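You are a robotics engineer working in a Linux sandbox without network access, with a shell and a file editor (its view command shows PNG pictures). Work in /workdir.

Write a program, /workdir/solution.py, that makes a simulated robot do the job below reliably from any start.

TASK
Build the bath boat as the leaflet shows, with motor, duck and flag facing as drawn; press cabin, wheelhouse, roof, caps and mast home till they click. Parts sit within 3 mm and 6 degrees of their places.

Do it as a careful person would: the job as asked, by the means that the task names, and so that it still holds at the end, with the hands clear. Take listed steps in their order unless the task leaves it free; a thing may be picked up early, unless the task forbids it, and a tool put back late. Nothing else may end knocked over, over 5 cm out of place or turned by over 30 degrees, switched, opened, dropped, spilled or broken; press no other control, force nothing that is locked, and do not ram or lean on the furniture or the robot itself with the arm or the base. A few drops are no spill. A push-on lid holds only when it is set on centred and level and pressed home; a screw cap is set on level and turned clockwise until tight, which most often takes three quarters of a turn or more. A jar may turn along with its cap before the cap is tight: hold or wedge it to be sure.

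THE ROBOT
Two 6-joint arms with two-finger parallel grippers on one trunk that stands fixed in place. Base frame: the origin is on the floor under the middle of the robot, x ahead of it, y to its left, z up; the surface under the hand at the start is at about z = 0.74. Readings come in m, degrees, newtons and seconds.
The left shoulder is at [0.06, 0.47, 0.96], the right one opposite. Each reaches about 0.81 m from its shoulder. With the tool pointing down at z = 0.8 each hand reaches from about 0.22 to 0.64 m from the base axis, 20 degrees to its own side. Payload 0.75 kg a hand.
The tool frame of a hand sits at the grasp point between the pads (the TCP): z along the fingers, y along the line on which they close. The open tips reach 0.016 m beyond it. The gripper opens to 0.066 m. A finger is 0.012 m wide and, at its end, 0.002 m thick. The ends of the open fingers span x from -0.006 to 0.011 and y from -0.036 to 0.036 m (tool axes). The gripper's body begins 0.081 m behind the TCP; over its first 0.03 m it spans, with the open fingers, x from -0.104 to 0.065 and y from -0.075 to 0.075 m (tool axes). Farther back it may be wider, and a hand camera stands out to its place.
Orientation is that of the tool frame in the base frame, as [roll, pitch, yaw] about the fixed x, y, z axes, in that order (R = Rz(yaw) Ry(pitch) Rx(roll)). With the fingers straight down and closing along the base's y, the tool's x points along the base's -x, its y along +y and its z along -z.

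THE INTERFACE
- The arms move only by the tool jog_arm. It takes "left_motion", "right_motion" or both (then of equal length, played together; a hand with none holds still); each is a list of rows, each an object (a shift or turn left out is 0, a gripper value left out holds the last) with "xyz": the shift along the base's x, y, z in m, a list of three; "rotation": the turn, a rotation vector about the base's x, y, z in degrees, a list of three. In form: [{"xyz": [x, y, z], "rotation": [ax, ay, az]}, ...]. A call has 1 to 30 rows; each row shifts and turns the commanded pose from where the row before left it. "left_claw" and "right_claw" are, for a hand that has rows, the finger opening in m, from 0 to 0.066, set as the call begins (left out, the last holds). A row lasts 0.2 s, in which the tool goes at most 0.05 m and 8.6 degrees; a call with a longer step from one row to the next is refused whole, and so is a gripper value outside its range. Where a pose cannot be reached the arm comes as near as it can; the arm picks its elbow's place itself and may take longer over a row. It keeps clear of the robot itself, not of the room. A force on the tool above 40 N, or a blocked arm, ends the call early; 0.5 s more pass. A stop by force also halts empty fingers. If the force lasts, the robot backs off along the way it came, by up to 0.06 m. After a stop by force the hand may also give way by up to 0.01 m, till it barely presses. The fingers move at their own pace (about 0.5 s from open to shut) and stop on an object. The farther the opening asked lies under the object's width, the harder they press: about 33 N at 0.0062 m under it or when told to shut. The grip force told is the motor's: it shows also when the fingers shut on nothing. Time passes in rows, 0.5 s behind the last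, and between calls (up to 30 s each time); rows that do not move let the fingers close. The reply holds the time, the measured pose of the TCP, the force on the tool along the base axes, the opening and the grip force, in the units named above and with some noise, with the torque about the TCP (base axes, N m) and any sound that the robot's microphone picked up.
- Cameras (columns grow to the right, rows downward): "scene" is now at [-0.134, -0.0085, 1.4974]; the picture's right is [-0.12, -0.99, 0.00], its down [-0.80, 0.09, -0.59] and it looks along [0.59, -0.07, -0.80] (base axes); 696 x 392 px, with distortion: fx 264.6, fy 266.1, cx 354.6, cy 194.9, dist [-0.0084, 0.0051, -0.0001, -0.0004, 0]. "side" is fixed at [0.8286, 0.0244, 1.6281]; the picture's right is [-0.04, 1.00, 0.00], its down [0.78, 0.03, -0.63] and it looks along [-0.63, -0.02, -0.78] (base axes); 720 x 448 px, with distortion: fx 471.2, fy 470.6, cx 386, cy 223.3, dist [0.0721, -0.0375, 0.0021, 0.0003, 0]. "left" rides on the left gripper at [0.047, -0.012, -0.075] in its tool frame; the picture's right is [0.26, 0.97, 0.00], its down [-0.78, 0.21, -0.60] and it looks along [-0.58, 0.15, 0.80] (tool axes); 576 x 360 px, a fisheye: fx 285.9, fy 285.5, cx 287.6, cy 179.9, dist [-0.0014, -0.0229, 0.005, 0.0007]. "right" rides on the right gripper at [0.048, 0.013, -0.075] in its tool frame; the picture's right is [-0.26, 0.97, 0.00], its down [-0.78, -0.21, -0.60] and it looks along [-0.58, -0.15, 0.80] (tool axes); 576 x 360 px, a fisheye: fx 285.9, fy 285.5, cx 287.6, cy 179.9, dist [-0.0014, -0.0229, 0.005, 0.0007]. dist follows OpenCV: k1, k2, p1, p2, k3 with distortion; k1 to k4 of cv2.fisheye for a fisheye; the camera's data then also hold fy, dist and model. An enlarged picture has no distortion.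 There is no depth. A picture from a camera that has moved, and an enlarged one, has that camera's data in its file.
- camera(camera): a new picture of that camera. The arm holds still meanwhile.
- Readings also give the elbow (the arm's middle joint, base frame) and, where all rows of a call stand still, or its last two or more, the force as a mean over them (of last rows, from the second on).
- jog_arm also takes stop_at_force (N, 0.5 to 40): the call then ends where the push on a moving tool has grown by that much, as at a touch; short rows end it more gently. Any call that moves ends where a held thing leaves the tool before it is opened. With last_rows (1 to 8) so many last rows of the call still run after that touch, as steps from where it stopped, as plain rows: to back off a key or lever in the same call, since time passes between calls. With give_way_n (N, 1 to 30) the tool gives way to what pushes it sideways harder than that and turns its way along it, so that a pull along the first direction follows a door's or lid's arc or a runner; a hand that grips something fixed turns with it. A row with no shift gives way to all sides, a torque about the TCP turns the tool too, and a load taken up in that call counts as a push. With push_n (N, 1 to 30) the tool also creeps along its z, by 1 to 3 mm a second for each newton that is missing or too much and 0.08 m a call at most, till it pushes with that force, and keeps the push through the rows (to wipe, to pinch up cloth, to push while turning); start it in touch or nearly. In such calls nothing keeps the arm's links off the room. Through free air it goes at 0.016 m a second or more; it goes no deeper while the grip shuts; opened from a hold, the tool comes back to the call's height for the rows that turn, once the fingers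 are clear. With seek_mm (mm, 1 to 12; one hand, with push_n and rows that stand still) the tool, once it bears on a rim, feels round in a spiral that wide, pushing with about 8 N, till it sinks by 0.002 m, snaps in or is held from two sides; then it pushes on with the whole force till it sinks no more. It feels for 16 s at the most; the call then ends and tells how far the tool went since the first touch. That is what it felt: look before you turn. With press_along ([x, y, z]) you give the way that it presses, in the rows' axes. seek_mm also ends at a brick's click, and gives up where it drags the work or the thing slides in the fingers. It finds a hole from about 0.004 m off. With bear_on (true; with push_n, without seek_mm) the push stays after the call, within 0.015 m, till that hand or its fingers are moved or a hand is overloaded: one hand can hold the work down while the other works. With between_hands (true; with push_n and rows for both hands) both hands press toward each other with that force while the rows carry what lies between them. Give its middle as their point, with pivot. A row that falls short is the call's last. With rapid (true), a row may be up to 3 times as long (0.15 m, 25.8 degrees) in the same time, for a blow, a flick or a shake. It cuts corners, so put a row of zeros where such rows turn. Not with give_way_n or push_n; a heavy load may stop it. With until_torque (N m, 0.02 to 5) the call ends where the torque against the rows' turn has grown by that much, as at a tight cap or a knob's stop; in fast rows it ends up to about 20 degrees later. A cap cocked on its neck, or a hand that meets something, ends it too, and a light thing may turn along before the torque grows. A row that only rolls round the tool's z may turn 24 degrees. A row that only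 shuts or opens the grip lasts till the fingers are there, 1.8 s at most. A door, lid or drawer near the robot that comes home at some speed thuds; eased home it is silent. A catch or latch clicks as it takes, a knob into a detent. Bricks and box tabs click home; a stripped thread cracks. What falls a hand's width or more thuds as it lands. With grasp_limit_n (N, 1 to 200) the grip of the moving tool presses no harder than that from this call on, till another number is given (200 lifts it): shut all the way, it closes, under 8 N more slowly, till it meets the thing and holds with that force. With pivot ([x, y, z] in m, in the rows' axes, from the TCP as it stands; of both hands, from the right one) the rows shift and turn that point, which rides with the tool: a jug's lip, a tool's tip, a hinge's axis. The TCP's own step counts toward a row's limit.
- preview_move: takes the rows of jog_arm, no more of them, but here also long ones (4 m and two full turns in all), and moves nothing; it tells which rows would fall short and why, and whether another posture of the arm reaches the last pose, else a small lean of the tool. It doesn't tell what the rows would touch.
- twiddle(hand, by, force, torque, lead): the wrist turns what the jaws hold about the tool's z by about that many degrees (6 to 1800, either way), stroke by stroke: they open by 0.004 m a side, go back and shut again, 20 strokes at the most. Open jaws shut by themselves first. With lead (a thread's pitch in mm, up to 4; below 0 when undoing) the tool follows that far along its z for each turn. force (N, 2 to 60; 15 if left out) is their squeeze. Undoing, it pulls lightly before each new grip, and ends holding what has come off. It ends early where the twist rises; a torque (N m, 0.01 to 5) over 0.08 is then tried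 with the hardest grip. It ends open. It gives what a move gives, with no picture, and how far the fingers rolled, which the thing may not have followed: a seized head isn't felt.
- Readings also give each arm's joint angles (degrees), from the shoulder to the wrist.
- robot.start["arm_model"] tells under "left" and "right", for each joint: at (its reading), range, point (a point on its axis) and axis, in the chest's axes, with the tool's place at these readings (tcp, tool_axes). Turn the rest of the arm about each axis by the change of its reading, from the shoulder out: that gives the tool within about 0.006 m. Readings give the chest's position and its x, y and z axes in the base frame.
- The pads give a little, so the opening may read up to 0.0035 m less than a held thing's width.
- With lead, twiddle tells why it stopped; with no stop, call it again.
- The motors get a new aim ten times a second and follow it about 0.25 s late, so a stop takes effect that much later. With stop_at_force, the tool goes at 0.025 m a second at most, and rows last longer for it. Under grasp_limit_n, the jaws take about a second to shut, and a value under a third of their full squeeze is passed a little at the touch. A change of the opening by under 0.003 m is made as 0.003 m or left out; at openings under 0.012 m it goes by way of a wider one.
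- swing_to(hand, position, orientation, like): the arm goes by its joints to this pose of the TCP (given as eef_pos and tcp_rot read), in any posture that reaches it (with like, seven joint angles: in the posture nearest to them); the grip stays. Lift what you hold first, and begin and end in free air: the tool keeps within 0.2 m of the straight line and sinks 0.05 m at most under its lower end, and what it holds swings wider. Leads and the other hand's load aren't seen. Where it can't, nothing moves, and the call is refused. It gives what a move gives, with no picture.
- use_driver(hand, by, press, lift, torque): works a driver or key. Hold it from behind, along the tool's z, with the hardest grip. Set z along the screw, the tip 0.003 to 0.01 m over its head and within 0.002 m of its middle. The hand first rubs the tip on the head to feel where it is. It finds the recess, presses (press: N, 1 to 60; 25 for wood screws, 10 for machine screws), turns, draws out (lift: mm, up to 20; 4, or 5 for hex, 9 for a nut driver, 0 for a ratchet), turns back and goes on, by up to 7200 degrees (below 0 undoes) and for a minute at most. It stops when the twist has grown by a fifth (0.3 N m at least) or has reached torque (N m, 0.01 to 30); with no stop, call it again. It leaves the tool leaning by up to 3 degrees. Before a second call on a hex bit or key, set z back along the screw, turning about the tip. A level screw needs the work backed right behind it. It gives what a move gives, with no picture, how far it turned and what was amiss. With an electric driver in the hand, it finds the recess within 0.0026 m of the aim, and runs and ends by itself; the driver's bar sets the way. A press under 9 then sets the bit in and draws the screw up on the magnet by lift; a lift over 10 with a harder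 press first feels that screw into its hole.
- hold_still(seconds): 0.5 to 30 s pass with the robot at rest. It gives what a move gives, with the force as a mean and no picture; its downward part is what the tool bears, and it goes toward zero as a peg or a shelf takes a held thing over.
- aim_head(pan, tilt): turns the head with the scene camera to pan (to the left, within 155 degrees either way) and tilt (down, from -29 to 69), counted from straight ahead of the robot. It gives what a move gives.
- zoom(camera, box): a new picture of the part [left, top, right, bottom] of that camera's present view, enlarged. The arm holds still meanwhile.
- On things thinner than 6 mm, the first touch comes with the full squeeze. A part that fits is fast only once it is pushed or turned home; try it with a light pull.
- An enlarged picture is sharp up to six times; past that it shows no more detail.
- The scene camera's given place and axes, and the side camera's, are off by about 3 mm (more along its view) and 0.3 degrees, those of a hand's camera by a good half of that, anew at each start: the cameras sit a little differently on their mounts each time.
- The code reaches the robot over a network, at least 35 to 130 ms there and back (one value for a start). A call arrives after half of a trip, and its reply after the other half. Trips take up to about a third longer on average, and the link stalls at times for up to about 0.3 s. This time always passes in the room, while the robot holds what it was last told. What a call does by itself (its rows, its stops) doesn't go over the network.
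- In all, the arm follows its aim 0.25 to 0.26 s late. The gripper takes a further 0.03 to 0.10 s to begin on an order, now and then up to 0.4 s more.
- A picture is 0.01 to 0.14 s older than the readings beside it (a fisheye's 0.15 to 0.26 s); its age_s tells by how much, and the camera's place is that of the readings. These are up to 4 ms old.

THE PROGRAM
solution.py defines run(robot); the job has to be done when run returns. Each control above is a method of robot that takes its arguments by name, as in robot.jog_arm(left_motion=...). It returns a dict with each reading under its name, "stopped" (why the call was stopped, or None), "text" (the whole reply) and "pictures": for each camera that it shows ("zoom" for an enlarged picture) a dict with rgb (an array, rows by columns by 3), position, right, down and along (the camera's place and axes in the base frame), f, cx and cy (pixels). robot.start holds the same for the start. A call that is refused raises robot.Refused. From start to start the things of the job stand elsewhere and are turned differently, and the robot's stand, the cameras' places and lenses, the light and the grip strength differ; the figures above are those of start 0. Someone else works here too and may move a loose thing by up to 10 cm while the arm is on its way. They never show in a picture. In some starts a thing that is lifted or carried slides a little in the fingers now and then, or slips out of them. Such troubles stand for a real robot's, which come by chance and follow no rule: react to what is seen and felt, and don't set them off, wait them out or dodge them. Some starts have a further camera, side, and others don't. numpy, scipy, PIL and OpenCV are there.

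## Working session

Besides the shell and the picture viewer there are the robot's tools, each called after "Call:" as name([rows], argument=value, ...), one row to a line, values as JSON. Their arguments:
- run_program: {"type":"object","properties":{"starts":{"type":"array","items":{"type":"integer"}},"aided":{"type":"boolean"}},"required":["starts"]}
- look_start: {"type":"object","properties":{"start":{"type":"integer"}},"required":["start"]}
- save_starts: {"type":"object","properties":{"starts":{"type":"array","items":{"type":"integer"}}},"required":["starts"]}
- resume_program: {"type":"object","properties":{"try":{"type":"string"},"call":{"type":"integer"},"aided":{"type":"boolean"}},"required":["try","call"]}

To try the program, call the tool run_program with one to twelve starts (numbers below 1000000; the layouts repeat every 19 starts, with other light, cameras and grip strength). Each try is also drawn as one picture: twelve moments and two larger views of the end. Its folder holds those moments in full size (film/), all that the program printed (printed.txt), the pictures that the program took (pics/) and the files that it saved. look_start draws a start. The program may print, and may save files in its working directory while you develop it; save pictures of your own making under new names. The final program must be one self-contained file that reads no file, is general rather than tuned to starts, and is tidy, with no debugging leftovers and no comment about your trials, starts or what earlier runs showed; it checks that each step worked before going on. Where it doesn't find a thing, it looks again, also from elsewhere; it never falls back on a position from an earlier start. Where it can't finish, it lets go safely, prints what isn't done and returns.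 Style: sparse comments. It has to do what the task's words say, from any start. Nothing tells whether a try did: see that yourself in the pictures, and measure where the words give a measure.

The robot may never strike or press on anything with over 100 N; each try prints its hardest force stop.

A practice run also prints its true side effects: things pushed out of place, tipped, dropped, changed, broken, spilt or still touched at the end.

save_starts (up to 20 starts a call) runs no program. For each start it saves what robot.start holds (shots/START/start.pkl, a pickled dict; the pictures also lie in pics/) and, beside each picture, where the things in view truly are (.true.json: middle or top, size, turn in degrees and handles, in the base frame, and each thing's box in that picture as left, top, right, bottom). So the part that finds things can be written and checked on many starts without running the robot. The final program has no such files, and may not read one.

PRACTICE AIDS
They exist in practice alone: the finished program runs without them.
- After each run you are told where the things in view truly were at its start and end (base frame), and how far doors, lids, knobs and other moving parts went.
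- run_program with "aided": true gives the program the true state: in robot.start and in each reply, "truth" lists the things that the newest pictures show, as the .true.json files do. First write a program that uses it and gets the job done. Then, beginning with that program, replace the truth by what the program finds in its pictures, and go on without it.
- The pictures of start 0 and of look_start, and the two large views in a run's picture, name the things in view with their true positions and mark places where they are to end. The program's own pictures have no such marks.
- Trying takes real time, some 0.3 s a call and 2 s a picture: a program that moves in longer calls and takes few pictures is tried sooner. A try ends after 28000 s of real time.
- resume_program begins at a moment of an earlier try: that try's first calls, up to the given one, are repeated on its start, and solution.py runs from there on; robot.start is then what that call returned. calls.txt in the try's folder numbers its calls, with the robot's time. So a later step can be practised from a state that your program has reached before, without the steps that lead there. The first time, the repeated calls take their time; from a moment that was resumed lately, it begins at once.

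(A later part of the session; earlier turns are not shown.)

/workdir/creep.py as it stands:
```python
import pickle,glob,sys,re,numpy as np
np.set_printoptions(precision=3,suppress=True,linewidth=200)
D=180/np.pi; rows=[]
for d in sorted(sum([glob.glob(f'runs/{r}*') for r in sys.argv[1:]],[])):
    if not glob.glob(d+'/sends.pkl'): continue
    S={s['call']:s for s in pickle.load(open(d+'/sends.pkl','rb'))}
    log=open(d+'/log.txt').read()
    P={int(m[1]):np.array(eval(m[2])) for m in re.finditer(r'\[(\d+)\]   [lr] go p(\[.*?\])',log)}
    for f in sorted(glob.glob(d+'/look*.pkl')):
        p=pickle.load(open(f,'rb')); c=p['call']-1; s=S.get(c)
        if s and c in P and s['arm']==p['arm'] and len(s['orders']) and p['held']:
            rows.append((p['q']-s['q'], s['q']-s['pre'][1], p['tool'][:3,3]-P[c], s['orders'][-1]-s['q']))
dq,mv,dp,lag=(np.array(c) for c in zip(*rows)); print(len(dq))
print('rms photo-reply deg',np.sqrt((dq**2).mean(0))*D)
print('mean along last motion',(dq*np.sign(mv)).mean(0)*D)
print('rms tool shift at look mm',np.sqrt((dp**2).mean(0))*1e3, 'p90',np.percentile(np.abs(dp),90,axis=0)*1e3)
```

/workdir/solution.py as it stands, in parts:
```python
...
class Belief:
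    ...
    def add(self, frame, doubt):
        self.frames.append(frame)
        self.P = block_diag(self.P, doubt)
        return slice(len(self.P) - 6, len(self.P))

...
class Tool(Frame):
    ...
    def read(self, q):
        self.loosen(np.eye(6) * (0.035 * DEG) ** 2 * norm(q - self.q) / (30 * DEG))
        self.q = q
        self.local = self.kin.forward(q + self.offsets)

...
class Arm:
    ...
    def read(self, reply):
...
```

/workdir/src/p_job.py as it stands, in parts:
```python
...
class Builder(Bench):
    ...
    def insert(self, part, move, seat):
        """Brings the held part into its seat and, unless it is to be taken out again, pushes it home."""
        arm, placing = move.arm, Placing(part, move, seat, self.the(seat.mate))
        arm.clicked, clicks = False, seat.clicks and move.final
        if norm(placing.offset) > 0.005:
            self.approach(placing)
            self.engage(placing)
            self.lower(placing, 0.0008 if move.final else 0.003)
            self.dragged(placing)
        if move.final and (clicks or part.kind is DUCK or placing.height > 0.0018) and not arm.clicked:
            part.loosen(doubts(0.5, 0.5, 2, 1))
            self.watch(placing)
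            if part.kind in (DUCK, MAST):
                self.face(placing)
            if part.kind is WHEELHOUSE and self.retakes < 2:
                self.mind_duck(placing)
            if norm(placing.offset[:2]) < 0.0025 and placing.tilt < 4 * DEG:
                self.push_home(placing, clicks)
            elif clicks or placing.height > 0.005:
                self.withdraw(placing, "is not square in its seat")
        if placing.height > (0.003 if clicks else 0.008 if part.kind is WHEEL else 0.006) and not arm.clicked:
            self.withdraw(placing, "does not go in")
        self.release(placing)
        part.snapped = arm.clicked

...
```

```bash
cd /workdir && grep -n -i "roof" runs/038_start83/log.txt | head -60; grep -n "not square" runs/*/log.txt
```

```text
9:[18]   search roof True [0.333, -0.328, 0.755] tilt 0
83:[47]     fit roof         ok  e0.63 p2.5 n300 m1 [-0.5, -0.3, -0.7] [-0.0, 0.4, -0.0]
105:[54]     fit roof         ok  e0.53 p2.4 n300 m1 [-0.5, 0.4, 0.5] [-0.0, -0.2, -0.2]
1293:[533] STEP 7 roof call 533
1294:[533] SITS roof False [242.0, 201.8, -93.7] [-0.3, 0.1, 9.9]
1295:[533] PLAN roof right final True cost 2.2 lean 10->10 w40 goal [0.347, -0.016, 0.84]  t 0
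1296:[533] SITS roof False [242.0, 201.8, -93.7] [-0.3, 0.1, 9.9]
1297:[533] PICK roof
1302:[537]   LOOK 84 r ['roof']
1306:[538]     fit roof         ok  e0.57 p2.5 n300 m0 [-0.1, -0.1, -0.0] [1.2, 1.4, -0.2]
1307:[538]     = roof at [0.3349, -0.3316, 0.7555] yaw 57.7 tilt 0.4 sd [0.3, 0.3, 0.4] [0.3, 0.3, 0.4]
1313:[541]   LOOK 85 r ['roof']
1317:[542]     fit roof         ok  e0.57 p2.4 n300 m4 [-0.0, -0.3, 0.1] [0.5, 0.7, -0.0]
1318:[542]     = roof at [0.3349, -0.3316, 0.7555] yaw 57.7 tilt 0.7 sd [0.3, 0.2, 0.4] [0.3, 0.3, 0.3]
1338:[552] PUT roof
1341:[554]   LOOK 86 r ['roof', 'hull', 'deck', 'wheelhouse']
1345:[555]     fit roof         ok  e0.58 p2.4 n300 m3 [0.6, -0.5, -1.4] [-0.4, -0.8, 0.1]
1347:[555]     = roof at [0.3505, -0.0077, 0.8695] yaw -130.7 tilt 4.1 sd [0.3, 0.3, 0.5] [0.6, 0.5, 0.4]
1356:[557]   LOOK 87 r ['roof', 'hull', 'deck', 'wheelhouse']
1360:[558]     fit roof         ok  e0.45 p2.4 n300 m0 [0.2, -0.1, -0.4] [-0.1, 0.2, 0.1]
1362:[558]     = roof at [0.3476, -0.0138, 0.8687] yaw -132.0 tilt 2.2 sd [0.3, 0.3, 0.4] [0.6, 0.5, 0.4]
1371:[560]   LOOK 88 r ['roof', 'hull', 'deck', 'wheelhouse']
1375:[561]     fit roof         ok  e0.54 p2.4 n300 m1 [0.1, -0.4, -0.5] [-0.5, -0.0, -0.1]
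1377:[561]     = roof at [0.3473, -0.0165, 0.8571] yaw -132.3 tilt 2.7 sd [0.3, 0.3, 0.4] [0.6, 0.5, 0.4]
1399:[568]   LOOK 89 r ['roof', 'hull', 'deck', 'wheelhouse']
1403:[569]     fit roof         ok  e0.51 p2.5 n300 m0 [-0.0, -0.0, 0.0] [-0.2, 0.3, -0.2]
1405:[569]     = roof at [0.3455, -0.0173, 0.8502] yaw -133.9 tilt 4.2 sd [0.3, 0.3, 0.5] [0.6, 0.6, 0.4]
1414:[571] TROUBLE the roof is not square in its seat
1416:[572] SITS roof False [1.0, 0.9, 21.6] [-4.4, -0.5, -2.0]
1417:[572] PLAN roof right final False cost 4.4 lean 6->11 w40 goal [0.31, -0.29, 0.748] hold t 996.4
1418:[572] SETDOWN roof
1422:[575]   LOOK 90 r ['roof']
1425:[576]     fit roof         ok  e0.57 p2.3 n300 m1 [0.1, -0.0, 0.1] [-0.9, -0.0, 0.6]
1426:[576]     = roof at [0.3136, -0.2866, 0.7889] yaw 30.8 tilt 0.9 sd [0.3, 0.3, 0.4] [0.5, 0.6, 0.4]
1432:[578]   LOOK 91 r ['roof']
1435:[579]     fit roof         ok  e0.54 p2.3 n300 m1 [-0.0, -0.0, -0.1] [0.6, 0.8, -0.1]
1436:[579]     = roof at [0.3114, -0.2898, 0.7678] yaw 29.8 tilt 1.0 sd [0.2, 0.3, 0.4] [0.5, 0.5, 0.4]
1451:[586]   LOOK 92 r ['roof']
1454:[587]     fit roof         ok  e0.65 p2.4 n300 m5 [-0.0, -0.4, 1.1] [0.6, 0.4, 0.4]
1456:[587]     = roof at [0.3094, -0.2909, 0.7556] yaw 30.4 tilt 0.3 sd [0.3, 0.3, 0.4] [0.3, 0.3, 0.4]
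1457:[587] SITS roof False [230.2, 151.7, -93.3] [-0.6, 0.1, -18.7]
1458:[587] PLAN roof right final True cost 2.1 lean 10->10 w40 goal [0.345, -0.017, 0.84]  t 0
1459:[587] SITS roof False [230.2, 151.7, -93.3] [-0.6, 0.1, -18.7]
1460:[587] PICK roof
1464:[590]   LOOK 93 r ['roof']
1467:[591]     fit roof         ok  e0.56 p2.5 n300 m0 [-0.1, 0.1, 0.2] [0.2, -0.4, 0.1]
1468:[591]     = roof at [0.3089, -0.2902, 0.7555] yaw 30.7 tilt 0.4 sd [0.3, 0.3, 0.4] [0.3, 0.3, 0.4]
1474:[594]   LOOK 94 r ['roof']
1475:[595]     fit roof         ok  e0.56 p2.5 n300 m2 [-0.0, 0.2, 0.5] [-0.4, -0.3, 0.0]
1476:[595]     = roof at [0.309, -0.2902, 0.7556] yaw 30.7 tilt 0.6 sd [0.2, 0.3, 0.4] [0.3, 0.3, 0.3]
1492:[603] PUT roof
1495:[605]   LOOK 95 r ['roof', 'hull', 'deck', 'wheelhouse']
1498:[606]     fit roof         ok  e0.63 p2.4 n300 m1 [0.1, 0.1, 0.7] [0.8, -0.5, -0.1]
1502:[606]     = roof at [0.3489, -0.013, 0.8749] yaw 139.3 tilt 1.5 sd [0.3, 0.3, 0.4] [0.4, 0.5, 0.4]
1509:[608]   LOOK 96 r ['roof', 'hull', 'deck', 'wheelhouse']
1512:[609]     fit roof         ok  e0.61 p2.4 n300 m0 [-0.0, -0.0, 0.1] [0.1, -0.1, 0.0]
1516:[609]     = roof at [0.3463, -0.0156, 0.8691] yaw 138.5 tilt 0.6 sd [0.3, 0.3, 0.4] [0.4, 0.5, 0.4]
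1523:[611]   LOOK 97 r ['roof', 'hull', 'deck', 'wheelhouse']
1526:[612]     fit roof         ok  e0.60 p2.4 n300 m0 [-0.0, -0.0, 0.1] [-0.0, 0.0, -0.0]
1530:[612]     = roof at [0.3457, -0.0159, 0.8598] yaw 138.4 tilt 1.2 sd [0.3, 0.3, 0.4] [0.4, 0.5, 0.4]
runs/019_start19/log.txt:1168:[493] TROUBLE the duck is not square in its seat
runs/019_start19/log.txt:1545:[643] TROUBLE the wheelhouse is not square in its seat
runs/019_start20/log.txt:1327:[563] TROUBLE the duck is not square in its seat
runs/019_start20/log.txt:2310:[933] TROUBLE the wheelhouse is not square in its seat
runs/019_start21/log.txt:1186:[510] TROUBLE the duck is not square in its seat
runs/019_start21/log.txt:1330:[563] TROUBLE the duck is not square in its seat
runs/019_start21/log.txt:1405:[589] TROUBLE the duck is not square in its seat
runs/019_start21/log.txt:2216:[906] TROUBLE the wheelhouse is not square in its seat
runs/019_start21/log.txt:2590:[1054] TROUBLE the wheelhouse is not square in its seat
runs/019_start21/log.txt:2738:[1110] TROUBLE the wheelhouse is not square in its seat
runs/019_start21/log.txt:2963:[1198] TROUBLE the wheelhouse is not square in its seat
runs/019_start21/log.txt:3183:[1285] TROUBLE the wheelhouse is not square in its seat
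runs/019_start21/log.txt:3333:[1342] TROUBLE the wheelhouse is not square in its seat
runs/019_start21/log.txt:3335:[1343] TROUBLE the wheelhouse is not in place (the wheelhouse is not square in its seat)
runs/019_start22/log.txt:329:[154] TROUBLE the ballast is not square in its seat
runs/019_start22/log.txt:1003:[419] TROUBLE the duck is not square in its seat
runs/019_start22/log.txt:1820:[965] TROUBLE the wheelhouse is not square in its seat
runs/019_start22/log.txt:1958:[1016] TROUBLE the wheelhouse is not square in its seat
runs/019_start22/log.txt:2099:[1069] TROUBLE the wheelhouse is not square in its seat
runs/019_start23/log.txt:877:[357] TROUBLE the duck is not square in its seat
runs/019_start23/log.txt:945:[378] TROUBLE the duck is not square in its seat
runs/019_start23/log.txt:1014:[400] TROUBLE the duck is not square in its seat
runs/019_start23/log.txt:1930:[783] TROUBLE the wheelhouse is not square in its seat
runs/019_start23/log.txt:2593:[1001] TROUBLE the roof is not square in its seat
runs/019_start23/log.txt:3043:[1126] TROUBLE the roof is not square in its seat
runs/019_start24/log.txt:541:[242] TROUBLE the ballast is not square in its seat
runs/019_start24/log.txt:1460:[577] TROUBLE the duck is not square in its seat
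runs/019_start24/log.txt:1542:[597] TROUBLE the duck is not square in its seat
runs/019_start24/log.txt:1627:[618] TROUBLE the duck is not square in its seat
runs/019_start24/log.txt:1985:[722] TROUBLE the duck is not in place (the duck is not square in its seat)
runs/019_start24/log.txt:2212:[808] TROUBLE the wheelhouse is not square in its seat
runs/019_start24/log.txt:2961:[1032] TROUBLE the wheelhouse is not square in its seat
runs/019_start24/log.txt:3412:[1161] TROUBLE the roof is not square in its seat
runs/019_start25/log.txt:1294:[527] TROUBLE the duck is not square in its seat
runs/019_start25/log.txt:1535:[622] TROUBLE the wheelhouse is not square in its seat
runs/019_start25/log.txt:1699:[686] TROUBLE the wheelhouse is not square in its seat
runs/019_start25/log.txt:1763:[705] TROUBLE the wheelhouse is not square in its seat
runs/019_start25/log.txt:1833:[728] TROUBLE the wheelhouse is not square in its seat
runs/019_start25/log.txt:2125:[845] TROUBLE the wheelhouse is not square in its seat
runs/019_start25/log.txt:2127:[846] TROUBLE the wheelhouse is not in place (the wheelhouse is not square in its seat)
runs/019_start26/log.txt:895:[357] TROUBLE the duck is not square in its seat
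runs/019_start26/log.txt:990:[390] TROUBLE the duck is not square in its seat
runs/019_start26/log.txt:1084:[422] TROUBLE the duck is not square in its seat
runs/019_start26/log.txt:1905:[855] TROUBLE the wheelhouse is not square in its seat
runs/019_start26/log.txt:2397:[1033] TROUBLE the funnel is not square in its seat
runs/019_start27/log.txt:2690:[1252] TROUBLE the wheelhouse is not square in its seat
runs/019_start27/log.txt:2759:[1273] TROUBLE the wheelhouse is not square in its seat
runs/019_start27/log.txt:3108:[1411] TROUBLE the wheelhouse is not square in its seat
runs/019_start27/log.txt:3184:[1435] TROUBLE the wheelhouse is not square in its seat
runs/019_start27/log.txt:3186:[1436] TROUBLE the wheelhouse is not in place (the wheelhouse is not square in its seat)
runs/019_start28/log.txt:1239:[516] TROUBLE the duck is not square in its seat
runs/019_start29/log.txt:1715:[695] TROUBLE the wheelhouse is not square in its seat
runs/019_start29/log.txt:2106:[843] TROUBLE the roof is not square in its seat
runs/019_start30/log.txt:978:[402] TROUBLE the wheelhouse is not square in its seat
runs/019_start30/log.txt:1104:[449] TROUBLE the wheelhouse is not square in its seat
runs/019_start30/log.txt:1245:[502] TROUBLE the wheelhouse is not square in its seat
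runs/019_start30/log.txt:1312:[523] TROUBLE the wheelhouse is not square in its seat
runs/019_start30/log.txt:1441:[571] TROUBLE the wheelhouse is not square in its seat
runs/019_start30/log.txt:1569:[621] TROUBLE the wheelhouse is not square in its seat
runs/019_start30/log.txt:1571:[622] TROUBLE the wheelhouse is not in place (the wheelhouse is not square in its seat)
runs/034_start77/log.txt:1699:[658] TROUBLE the cap is not square in its seat
runs/038_start83/log.txt:1414:[571] TROUBLE the roof is not square in its seat
```

```bash
cd /workdir && cat src/n_arm.py
```

```text
# ---------------------------------------------------------------- moving an arm

DOWN = np.diag([-1.0, 1, -1])
WIDE = 0.066
PLAY = np.array([0.12, 0.4, 0.42, 0.1, 0.2, 0.14]) * DEG
PLAY_PER_REACH = np.array([0, 1.6, 0, 0, 0, 0]) * DEG
STIFFNESS = np.array([120, 240, 240, 80, 80, 30])
STILL = {"xyz": [0, 0, 0]}


class Trouble(Exception):
    pass


class Finger:
    def __init__(self, arm, side):
        self.arm, self.side, self.jacobian = arm, side, arm.tool.jacobian

    @property
    def body(self):
        return FINGERS[self.side], self.arm.tool.T @ pose(self.side * self.arm.width / 2 * EY)


class Arm:
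    """Drives one arm by its joints, allowing for their sag and for the play that friction gives them."""

    def __init__(self, robot, belief, name):
        start = robot.start
        self.robot, self.name, self.side = robot, name, 1 if name == "left" else -1
        self.kin = Kinematics(start["arm_model"][name], start["chest position"])
        self.tool = Tool(belief, self.kin)
        self.fingers = [Finger(self, side) for side in (1, -1)]
        self.housing = housing_points(self.side)
        self.held, self.parked, self.clicked, self.landed = None, False, False, False
        self.read(start)
        self.take_stock()
        self.mount = inv(self.reading) @ camera_pose(start["pictures"][name])
        self.camera = Frame(belief, self.mount, doubts(2.5, 2.5, 0.25, 0.25), self.tool)

    def read(self, reply):
        told = {key.split("_", 1)[1]: value for key, value in reply.items() if key.startswith(self.name + "_")}
        self.reading = pose(told["eef_pos"], Rotation.from_euler("xyz", told["tcp_rot"], degrees=True).as_matrix())
        self.width, self.force = told["width"], np.array(told.get("mean force", told["contact_force"]))
        for sound in re.findall(r"\b(snap|click|pop)\b", reply["text"]):
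            self.clicked = sound != "pop"
        self.stopped = reply.get("stopped") or ("out of reach" if "out of reach" in reply["text"] else None)
        self.match(self.reading, np.radians(np.delete(told["joint angles"], 2)) * self.kin.signs)

    def match(self, T, q):
        """Sharpens the rounded joint readings by the tool's read pose."""
        weights = 1 / np.repeat([0.05 * MM, 0.05 * DEG], 3)
        for _ in range(2):
            J = weights[:, None] * self.kin.jacobian(q)
            q = q + np.linalg.solve(J.T @ J + np.eye(6) / (0.5 * DEG) ** 2, J.T @ (weights * gap(self.kin.forward(q), T)))
        self.tool.read(q)

    def take_stock(self):
        self.command, self.order = self.reading, self.tool.q
        self.sag = np.zeros(6)

    def photo(self):
        return View(self.robot.zoom(camera=self.name, box=[108, 0, 468, 360])["pictures"]["zoom"], self.camera.T)

    def send(self, orders, **options):
        rows = []
        for order in orders:
            T = self.kin.forward(order)
            step = gap(self.command, T)
            n = int(max(norm(step[:3]) / 0.048, norm(step[3:]) / (8.4 * DEG))) + 1
            rows += [{"xyz": (step[:3] / n).tolist(), "rotation": np.degrees(step[3:] / n).tolist()}] * n
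            self.command, self.order = T, order
        rows += [STILL] * (2 if rows else 3)
        for first in range(0, len(rows), 30):
            try:
                self.read(self.robot.jog_arm(**{self.name + "_motion": rows[first:first + 30]}, **options))
            except self.robot.Refused as refusal:
                self.stopped = str(refusal)
            if self.stopped:
                self.take_stock()
                raise Trouble(self.stopped)

    def grip(self, width):
        self.send([], **{self.name + "_claw": float(np.clip(width, 0, WIDE))})

    def play(self, q):
        """How far each joint trails its order; the shoulder's friction grows with its load."""
        return PLAY + PLAY_PER_REACH * norm((self.kin.chain(q)[2][4] - self.kin.shoulder)[:2])

    @property
    def taken(self):
        """How much of each joint's play is taken up, from -1 to 1."""
        return np.clip((self.order - self.tool.q - self.sag) / self.play(self.tool.q), -1, 1)

    def follow(self, path, pace=0.04, touching=False):
        """Moves through these joint readings, and learns from where it ends unless it has landed on something."""
        path = np.array([self.tool.q, *path])
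        poses = [self.kin.forward(q) for q in path]
        steps = np.array([gap(a, b) for a, b in zip(poses, poses[1:])])
        lengths = np.maximum(np.linalg.norm(steps[:, :3], axis=1) / pace,
                             np.linalg.norm(steps[:, 3:], axis=1) / (8 * DEG)) + 1e-9
        rows = np.arange(int(lengths.sum() + 2.6))
        speeds = np.minimum(np.minimum(rows, rows[::-1]) + 0.5, 2.0)
        marks = np.cumsum(speeds) / speeds.sum() * lengths.sum()
        track = np.column_stack([np.interp(marks, np.r_[0, np.cumsum(lengths)], column) for column in path.T])
        taken, orders = self.taken, []
        for last, q in zip([path[0], *track], track):
            before, taken = taken, np.where(np.abs(q - last) > 1e-8, np.sign(q - last), taken)
            if not orders and np.abs(taken - before).max() > 0.5:
                orders.append(last + self.sag + taken * self.play(last))
            orders.append(q + self.sag + taken * self.play(q))
        self.parked = False
        self.send(orders)
        self.landed = self.reading[2, 3] > poses[-1][2, 3] + 0.001 and (touching or self.force[2] > 14)
        if not self.landed:
            driven, over = np.ptp(path, axis=0) > 0, self.tool.q - path[-1]
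            trust = np.where(driven, 0.85, 0.5 * (over * taken > 0.2 * DEG))
            sag = self.order - self.tool.q - np.sign(taken) * self.play(self.tool.q)
            self.sag = np.clip(self.sag + trust * (sag - self.sag), -10 * DEG, 10 * DEG)

    def press(self, force):
        """Shifts the command so that the motors bear straight down with so many newtons."""
        T, axes, points = self.kin.chain(self.tool.q)
        torque = np.cross(axes, T[:3, 3] - points)[:, 2] * (self.force[2] - force)
        torque += 0.5 * np.cross(axes, points[4] - points)[:, :2] @ self.force[:2]
        self.send([self.order + share * torque / STIFFNESS for share in (0.4, 0.75, 1)])

    def shake(self, point, radius):
        """Circles a point of the tool with the waist and the wrist, while shoulder and elbow keep pushing."""
        light = np.array([0.7, 0, 0, 1, 1, 0])
        J = self.miss(self.tool.T, point, self.tool.q)[1][:3] * light
        ways = light[:, None] * np.linalg.pinv(J, 0.15)[:, :2]
        turns = np.arange(17) * math.pi / 4
        swings = radius * (np.minimum(np.minimum(turns, turns[::-1]) / 2, 1) * [np.cos(turns), np.sin(turns)]).T @ ways.T
        centre = np.where(light > 0, self.tool.q + self.sag, self.order)
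        self.send([*(centre + swings[1:] + np.sign(np.diff(swings, axis=0)) * PLAY), centre])

    def miss(self, goal, point, q):
        """How far a point of the tool is from where it should be, and how the joints change that."""
        T = self.tool.at(q)
        here = apply(T, point)
        J = lever(here - T[:3, 3]) @ block_diag(*[self.tool.parent.T[:3, :3]] * 2) @ self.kin.jacobian(q + self.tool.offsets)
        return np.r_[apply(goal, point) - here, gap(T, goal)[3:]], J

    def steer(self, goal, point=np.zeros(3), pace=0.008, touching=False, slack=(0.35, 0.7, 0.7)):
        """A short move toward a true pose; joints that would have to turn back for little gain stay still."""
        weights = 1 / np.array([slack[0] * MM] * 2 + [slack[1] * MM] + [slack[2] * DEG] * 3)
        q = want = self.tool.q
        for _ in range(5):
            error, J = self.miss(goal, point, want)
            J = weights[:, None] * J
            want = want + np.linalg.solve(J.T @ J + np.eye(6) / (6 * DEG) ** 2, J.T @ (weights * error))
        options, taken = [], self.taken
        for used in map(np.array, itertools.product((True, False), repeat=6)):
            A, change = J[:, used], np.zeros(6)
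            change[used] = (want - q)[used] + np.linalg.solve(
                A.T @ A + np.eye(used.sum()) / DEG ** 2, A.T @ J[:, ~used] @ (want - q)[~used])
            unsure = (0.015 * DEG + 0.15 * self.play(q) * np.abs(np.sign(change) - taken)) * used
            options.append((norm(J @ (q + change - want)) ** 2 + norm(J * unsure) ** 2, change))
        change = min(options, key=lambda option: option[0])[1]
        if change.any():
            self.follow([q + change], pace, touching)
        return change.any()

    def reach(self, goal, point=np.zeros(3), slack=(0.35, 1.5, 0.7), tries=4):
        for _ in range(tries):
            error = self.miss(goal, point, self.tool.q)[0]
            if (norm(error[:2]) < 1.3 * slack[0] * MM and abs(error[2]) < 1.3 * slack[1] * MM
                    and norm(error[3:]) < 1.5 * slack[2] * DEG) or not self.steer(goal, point, slack=slack) or self.landed:
                break

    def outward(self, T):
        return unit((T[:3, 3] - self.kin.shoulder) * [1, 1, 0])

    def points(self, width=None):
        half = (self.width if width is None else width) / 2
        P = [P + out * half for P, out in (TIPS, SHANKS)] + [self.housing]
        return np.vstack(P + ([apply(self.held.local, surface(self.held.shape, 6))] if self.held else []))

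    def column(self, T, height, pull, near):
        """Joint readings from a pose straight up to a height, drawn in by pull or as the reach demands."""
        path = []
        rise = max(0.0, height - T[2, 3])
        for up in np.linspace(0, rise, int(rise / 0.02) + 2):
            arm = T[:3, 3] + up * EZ - self.kin.hand * T[:3, 2] - self.kin.shoulder
            limit = max(0.97 * (self.kin.upper + self.kin.fore), norm(arm - up * EZ) - up)
            inward = max(norm(arm[:2]) - math.sqrt(limit ** 2 - arm[2] ** 2), min(pull, max(0, up - 0.03)))
            goal = inv(self.tool.parent.T) @ shifted(T, up * EZ - inward * unit(arm * [1, 1, 0]))
            near = self.kin.nearest(goal, near + self.tool.offsets) - self.tool.offsets
            path.append(near)
        return path

    def route(self, goal, relief, margin, descent):
        """Up, across and down to a pose, no higher than the things on the way demand."""
        start, points, routes = self.tool.T, self.points(), []
        lowest = min(max(start[2, 3], goal[2, 3] + descent), min(start[2, 3], goal[2, 3]) + 0.1)
        for height, pull in itertools.product(lowest + np.arange(0, 0.25, 0.02), (0, 0.06)):
            up = self.column(start, height, pull, self.tool.q)
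            down = self.column(goal, height, pull, self.tool.joints_for(goal))[::-1]
            across = np.linspace(up[-1], down[0], int(np.abs(down[0] - up[-1]) @ [30, 30, 20, 10, 10, 5]) + 2)
            P = placed(np.array([self.tool.at(q) for q in across]), points)
            fair, tight = (c.min() for c in relief.clearance(P, 15 + margin, 7))
            routes.append((min(tight, 0.02) - 0.001 * len(routes) ** 0.5, [up, across, down]))
            if fair > (14 + margin) * MM:
                return routes[-1][1]
        return max(routes, key=lambda route: route[0])[1]

    def fly(self, goal, relief, margin, descent=0.0):
        for leg in self.route(goal, relief, margin, descent):
            if np.abs(leg[-1] - leg[0]).max() > 0.3 * DEG:
                self.follow(leg[1:])
```

```bash
cd /workdir && cat ck.py; cat mk.sh; ls exp; cat exp/all.py; cat exp/creep.py; ls runs/038_start83 | grep -v look; sed -n 1378,1416p runs/038_start83/log.txt
```

```text
import pickle, sys, os, glob, numpy as np
G = {'__name__': 'sol'}
src = ''.join(open(f).read() for f in sorted(glob.glob('/workdir/src/*.py')))
exec(compile(src, 'sol', 'exec'), G); globals().update({k: v for k, v in G.items() if not k.startswith('__')})
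np.set_printoptions(precision=2, suppress=True, linewidth=200)
def load(run, step):
    d = {'robot': None}
    for n, v in G.items():
        d[n] = v
        if isinstance(v, Kind): d[n + '.shape'] = v.shape
    for i, v in enumerate(BOARDS): d[f'B{i}'] = v; d[f'B{i}.shape'] = v.shape
    class U(pickle.Unpickler):
        def persistent_load(self, n): return d[n]
    return U(open(f'/workdir/runs/{run}/ck{step:02d}.pkl', 'rb')).load()[0]
#!/bin/bash
# dev build: pieces, an optional override, hooks
cd /workdir; cat src/*.py $1 hooks.py > solution.py; python -c "import ast;ast.parse(open('solution.py').read())"
all.py
bench.py
collect.py
creep.py
ctl.py
e_fit_old.py
ik.py
limit.py
pmodels.py
redo.py
rig.py
still.py
survey.py
sys.py
tiny.py
tour.py
tow.py
wheel.py
def build(self):
    self.survey(); self.caution = 0; self.berth()
    for seat in STEPS:
        try: self.install(seat)
        except Trouble as t:
            print("FAILED", t)
            if self.hold or seat.kind in (CABIN, DECK): raise
Builder.build=build
def build(self):
    self.survey(); self.caution = 0; self.berth()
    for seat in STEPS:
        if seat is WHEEL_SEAT:
            good = seat.local; sign = 1 if int(self.hull.middle[0] * 1e5) % 2 else -1
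            log('FORCED wheel', sign)
            seat.local = shifted(good, sign * 0.003 * EY)
            self.install(seat); seat.local = good
            wheel = self.the(WHEEL); wheel.local = shifted(wheel.local, -sign * 0.003 * EY)
        else:
            self.install(seat)
    log('MIND wheel')
    self.mind_wheel()
    log('MIND wheel done', *mmdeg(self.misfit(self.the(WHEEL), WHEEL_SEAT)))
Builder.build=build
def more():
    wrap_method(Builder, 'revisit', lambda s, r, t: log('REVISIT', t.name, t.sure, *mmdeg(s.misfit(s.the(WHEEL), WHEEL_SEAT))))
    wrap_method(Builder, 'slide', None, lambda s, pl: log('SLIDE', np.round(pl.offset / MM, 1).tolist()))
MORE_HOOKS = [more]
calls.txt
ck00.pkl
ck01.pkl
ck02.pkl
ck03.pkl
ck04.pkl
ck05.pkl
ck06.pkl
ck07.pkl
ck08.pkl
ck09.pkl
ck10.pkl
ck11.pkl
ck12.pkl
ck13.pkl
film
film.png
log.txt
over0018.jpg
pics
printed.txt
sends.pkl
solution.py
[561]     = deck at [0.3211, 0.0065, 0.8078] yaw -42.5 tilt 0.1 sd [0.2, 0.2, 0.3] [0.1, 0.1, 0.2]
[561]     = hull at [0.3272, 0.0009, 0.7632] yaw -42.5 tilt 0.1 sd [0.2, 0.3, 0.3] [0.1, 0.1, 0.2]
[561]     = wheelhouse at [0.3466, -0.0166, 0.8259] yaw -132.0 tilt 0.3 sd [0.2, 0.2, 0.4] [0.2, 0.2, 0.2]
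[561]     in hand [2.4, -0.0, 3.8] [0.2, -3.2, 0.0] offset [0.6, -0.3, 9.0] tilt 2.6
[561]   ENGAGE entry 6.4
[562]   r go p[0.3507, -0.0204, 0.8701] off [-0.2, -1.4, -3.8] [-0.2, -0.0, -0.0] F [3, 6, 3] w38.7  q 0+0+0-
[562]       miss [0.4, 1.6, 3.8] [2.3, -1.6, 0.3] h 5.1
[563]   r go p[0.3506, -0.0187, 0.8754] off [0.1, 1.2, 2.6] [0.3, 0.0, -0.4] F [10, 17, -1] w38.7  q 0-++-+
[563]       miss [-0.1, -1.4, -2.6] [-0.5, -0.3, 0.4] h 10.5
[564]   r go p[0.3515, -0.0199, 0.8728] off [1.0, 0.1, -0.1] [0.0, -0.3, -0.0] F [10, 17, -1] w38.7  q 0-+---
[564]       miss [-1.2, -0.1, 0.0] [-0.3, 0.1, 0.1] h 7.9
[565]   r go p[0.3515, -0.0201, 0.8736] off [1.0, -0.1, 0.9] [-0.1, -0.2, -0.1] F [4, 5, -4] w38.7  q 0-++--
[565]       miss [-1.2, 0.1, -0.8] [-0.3, 0.1, 0.1] h 8.7
[566]   r go p[0.3493, -0.0204, 0.8696] off [-1.1, -0.2, 2.5] [0.1, 0.4, -0.2] F [8, 14, -1] w38.9 T q +-+---
[566]       miss [1.3, 0.3, -2.8] [-0.7, -0.5, 0.2] h 4.7
[567]   r go p[0.3495, -0.0209, 0.8678] off [-0.5, -0.4, 2.2] [0.0, 0.5, -0.1] F [9, 14, 0] w38.9 T q +-+--+
[567]       miss [0.9, 0.8, -2.3] [-0.8, -0.2, 0.1] h 2.9
[567]   ENGAGED aside [0. 0. 0.]
[568]   r go p[0.3494, -0.021, 0.8675] off [-0.5, -0.4, 2.4] [0.1, 0.5, -0.1] F [6, 11, 0] w38.9 T q +-+--+
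[568]       miss [0.9, 0.8, -2.6] [-0.9, -0.1, 0.0] h 2.6
[568]   DRAG [-0.9, -0.8, 2.6]
[568]   LOOK 89 r ['roof', 'hull', 'deck', 'wheelhouse']
[569]     fit hull         ok  e0.72 p1.5 n175 m5 [-0.0, 0.2, 0.6] [0.3, -0.2, -0.1]
[569]     fit life ring    ok  e0.47 p1.3 n300 m2 [-0.5, -2.6, -2.1] [0.1, -0.1, 0.1]
[569]     fit deck         ok  e0.70 p1.9 n277 m2 [-0.2, 0.5, -0.0] [0.0, 0.1, 1.5]
[569]     fit roof         ok  e0.51 p2.5 n300 m0 [-0.0, -0.0, 0.0] [-0.2, 0.3, -0.2]
[569]     fit wheelhouse   ok  e0.68 p-0.2 n261 m1 [0.1, 0.0, -0.4] [0.2, 0.1, 0.1]
[569]     = roof at [0.3455, -0.0173, 0.8502] yaw -133.9 tilt 4.2 sd [0.3, 0.3, 0.5] [0.6, 0.6, 0.4]
[569]     = deck at [0.3193, 0.006, 0.8077] yaw -42.1 tilt 0.2 sd [0.2, 0.2, 0.3] [0.1, 0.1, 0.2]
[569]     = hull at [0.3253, -0.0001, 0.7632] yaw -43.6 tilt 0.1 sd [0.3, 0.3, 0.3] [0.1, 0.1, 0.2]
[569]     = wheelhouse at [0.345, -0.0169, 0.8257] yaw -131.6 tilt 0.3 sd [0.2, 0.2, 0.4] [0.2, 0.2, 0.3]
[569]     in hand [3.0, -0.3, 3.7] [2.3, 0.4, 1.7] offset [-0.0, -0.3, 2.4] tilt 4.4
[570]   r go p[0.348, -0.0213, 0.8719] off [-1.4, -0.3, -1.0] [-0.0, 0.3, -0.1] F [5, 8, -4] w38.9  q +-+--+
[570]       miss [1.4, 0.3, 1.2] [-0.4, -0.0, 0.1] h 7.2
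[571]   r go p[0.3487, -0.0219, 0.886] off [-0.6, -0.6, -0.0] [-0.4, 0.4, 0.1] F [8, 12, -2] w38.9  q +-+-0-
[571]       miss [0.7, 0.9, 0.1] [-0.7, 0.4, -0.3] h 21.3
[571] TROUBLE the roof is not square in its seat
[572]   r grip 0.0 -> 38.9 F [8, 12, -2] 33.1
[572] SITS roof False [1.0, 0.9, 21.6] [-4.4, -0.5, -2.0]
```

```bash
cd /workdir && sed -i 's/placing.tilt < 4 \* DEG/placing.tilt < 7 * DEG/' src/p_job.py && cp -r src src_v10 && cat src/*.py > solution.py && cp solution.py sol_039.py && python3 - <<'E'
import ast,re
s=open('solution.py').read()
t=ast.parse(s)
print(len(s.splitlines()), max(len(l) for l in s.splitlines()))
names=set()
for n in ast.walk(t):
    if isinstance(n,(ast.FunctionDef,ast.ClassDef)): names.add(n.name)
    elif isinstance(n,ast.Name) and isinstance(n.ctx,ast.Store): names.add(n.id)
    elif isinstance(n,ast.Attribute) and isinstance(n.ctx,ast.Store): names.add(n.attr)
    elif isinstance(n,ast.alias): names.add((n.asname or n.name).split('.')[0])
    elif isinstance(n,ast.arg): names.add(n.arg)
loads=set()
for n in ast.walk(t):
    if isinstance(n,ast.Name) and isinstance(n.ctx,ast.Load): loads.add(n.id)
    elif isinstance(n,ast.Attribute) and isinstance(n.ctx,ast.Load): loads.add(n.attr)
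print('unused', sorted(names-loads))
print([l for l in s.splitlines() if '#' in l])
print([l for l in s.splitlines() if 'print(' in l or 'open(' in l or 'truth' in l])
E
head -30 solution.py
```

```text
2672 130
unused ['_', 'moved']
['# ---------------------------------------------------------------- shapes (drawn in mm)', '# ---------------------------------------------------------------- colours', '# Red, green, blue in plain light; log gloss; spread of brightness; share in deep shade.', '# ---------------------------------------------------------------- the kit', "# A finger's sections: z, then from and to along the tool's x, and outward from its pad.", '# ---------------------------------------------------------------- seeing', '# ---------------------------------------------------------------- finding things', "# ---------------------------------------------------------------- the arms' geometry", '# ---------------------------------------------------------------- what is believed to be where', '# ---------------------------------------------------------------- planning', '# ---------------------------------------------------------------- moving an arm', '# ---------------------------------------------------------------- keeping track of the things', '# ---------------------------------------------------------------- building']
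['        print(f"The boat is not finished: {trouble}. Not fitted: {\', \'.join(left)}.")']
import contextlib
import copy
import functools
import itertools
import math
import re

import cv2
import numpy as np
from scipy.linalg import block_diag
from scipy.ndimage import gaussian_filter
from scipy.spatial import ConvexHull, Delaunay
from scipy.spatial.transform import Rotation

MM = 0.001
DEG = math.pi / 180
EX, EY, EZ = np.eye(3)


def unit(v):
    v = np.asarray(v, float)
    return v / np.maximum(np.linalg.norm(v, axis=-1, keepdims=True), 1e-12)


def rot(v):
    return cv2.Rodrigues(np.asarray(v, float).reshape(3, 1).copy())[0]


def rotvec(R):
    return Rotation.from_matrix(R).as_rotvec()
```

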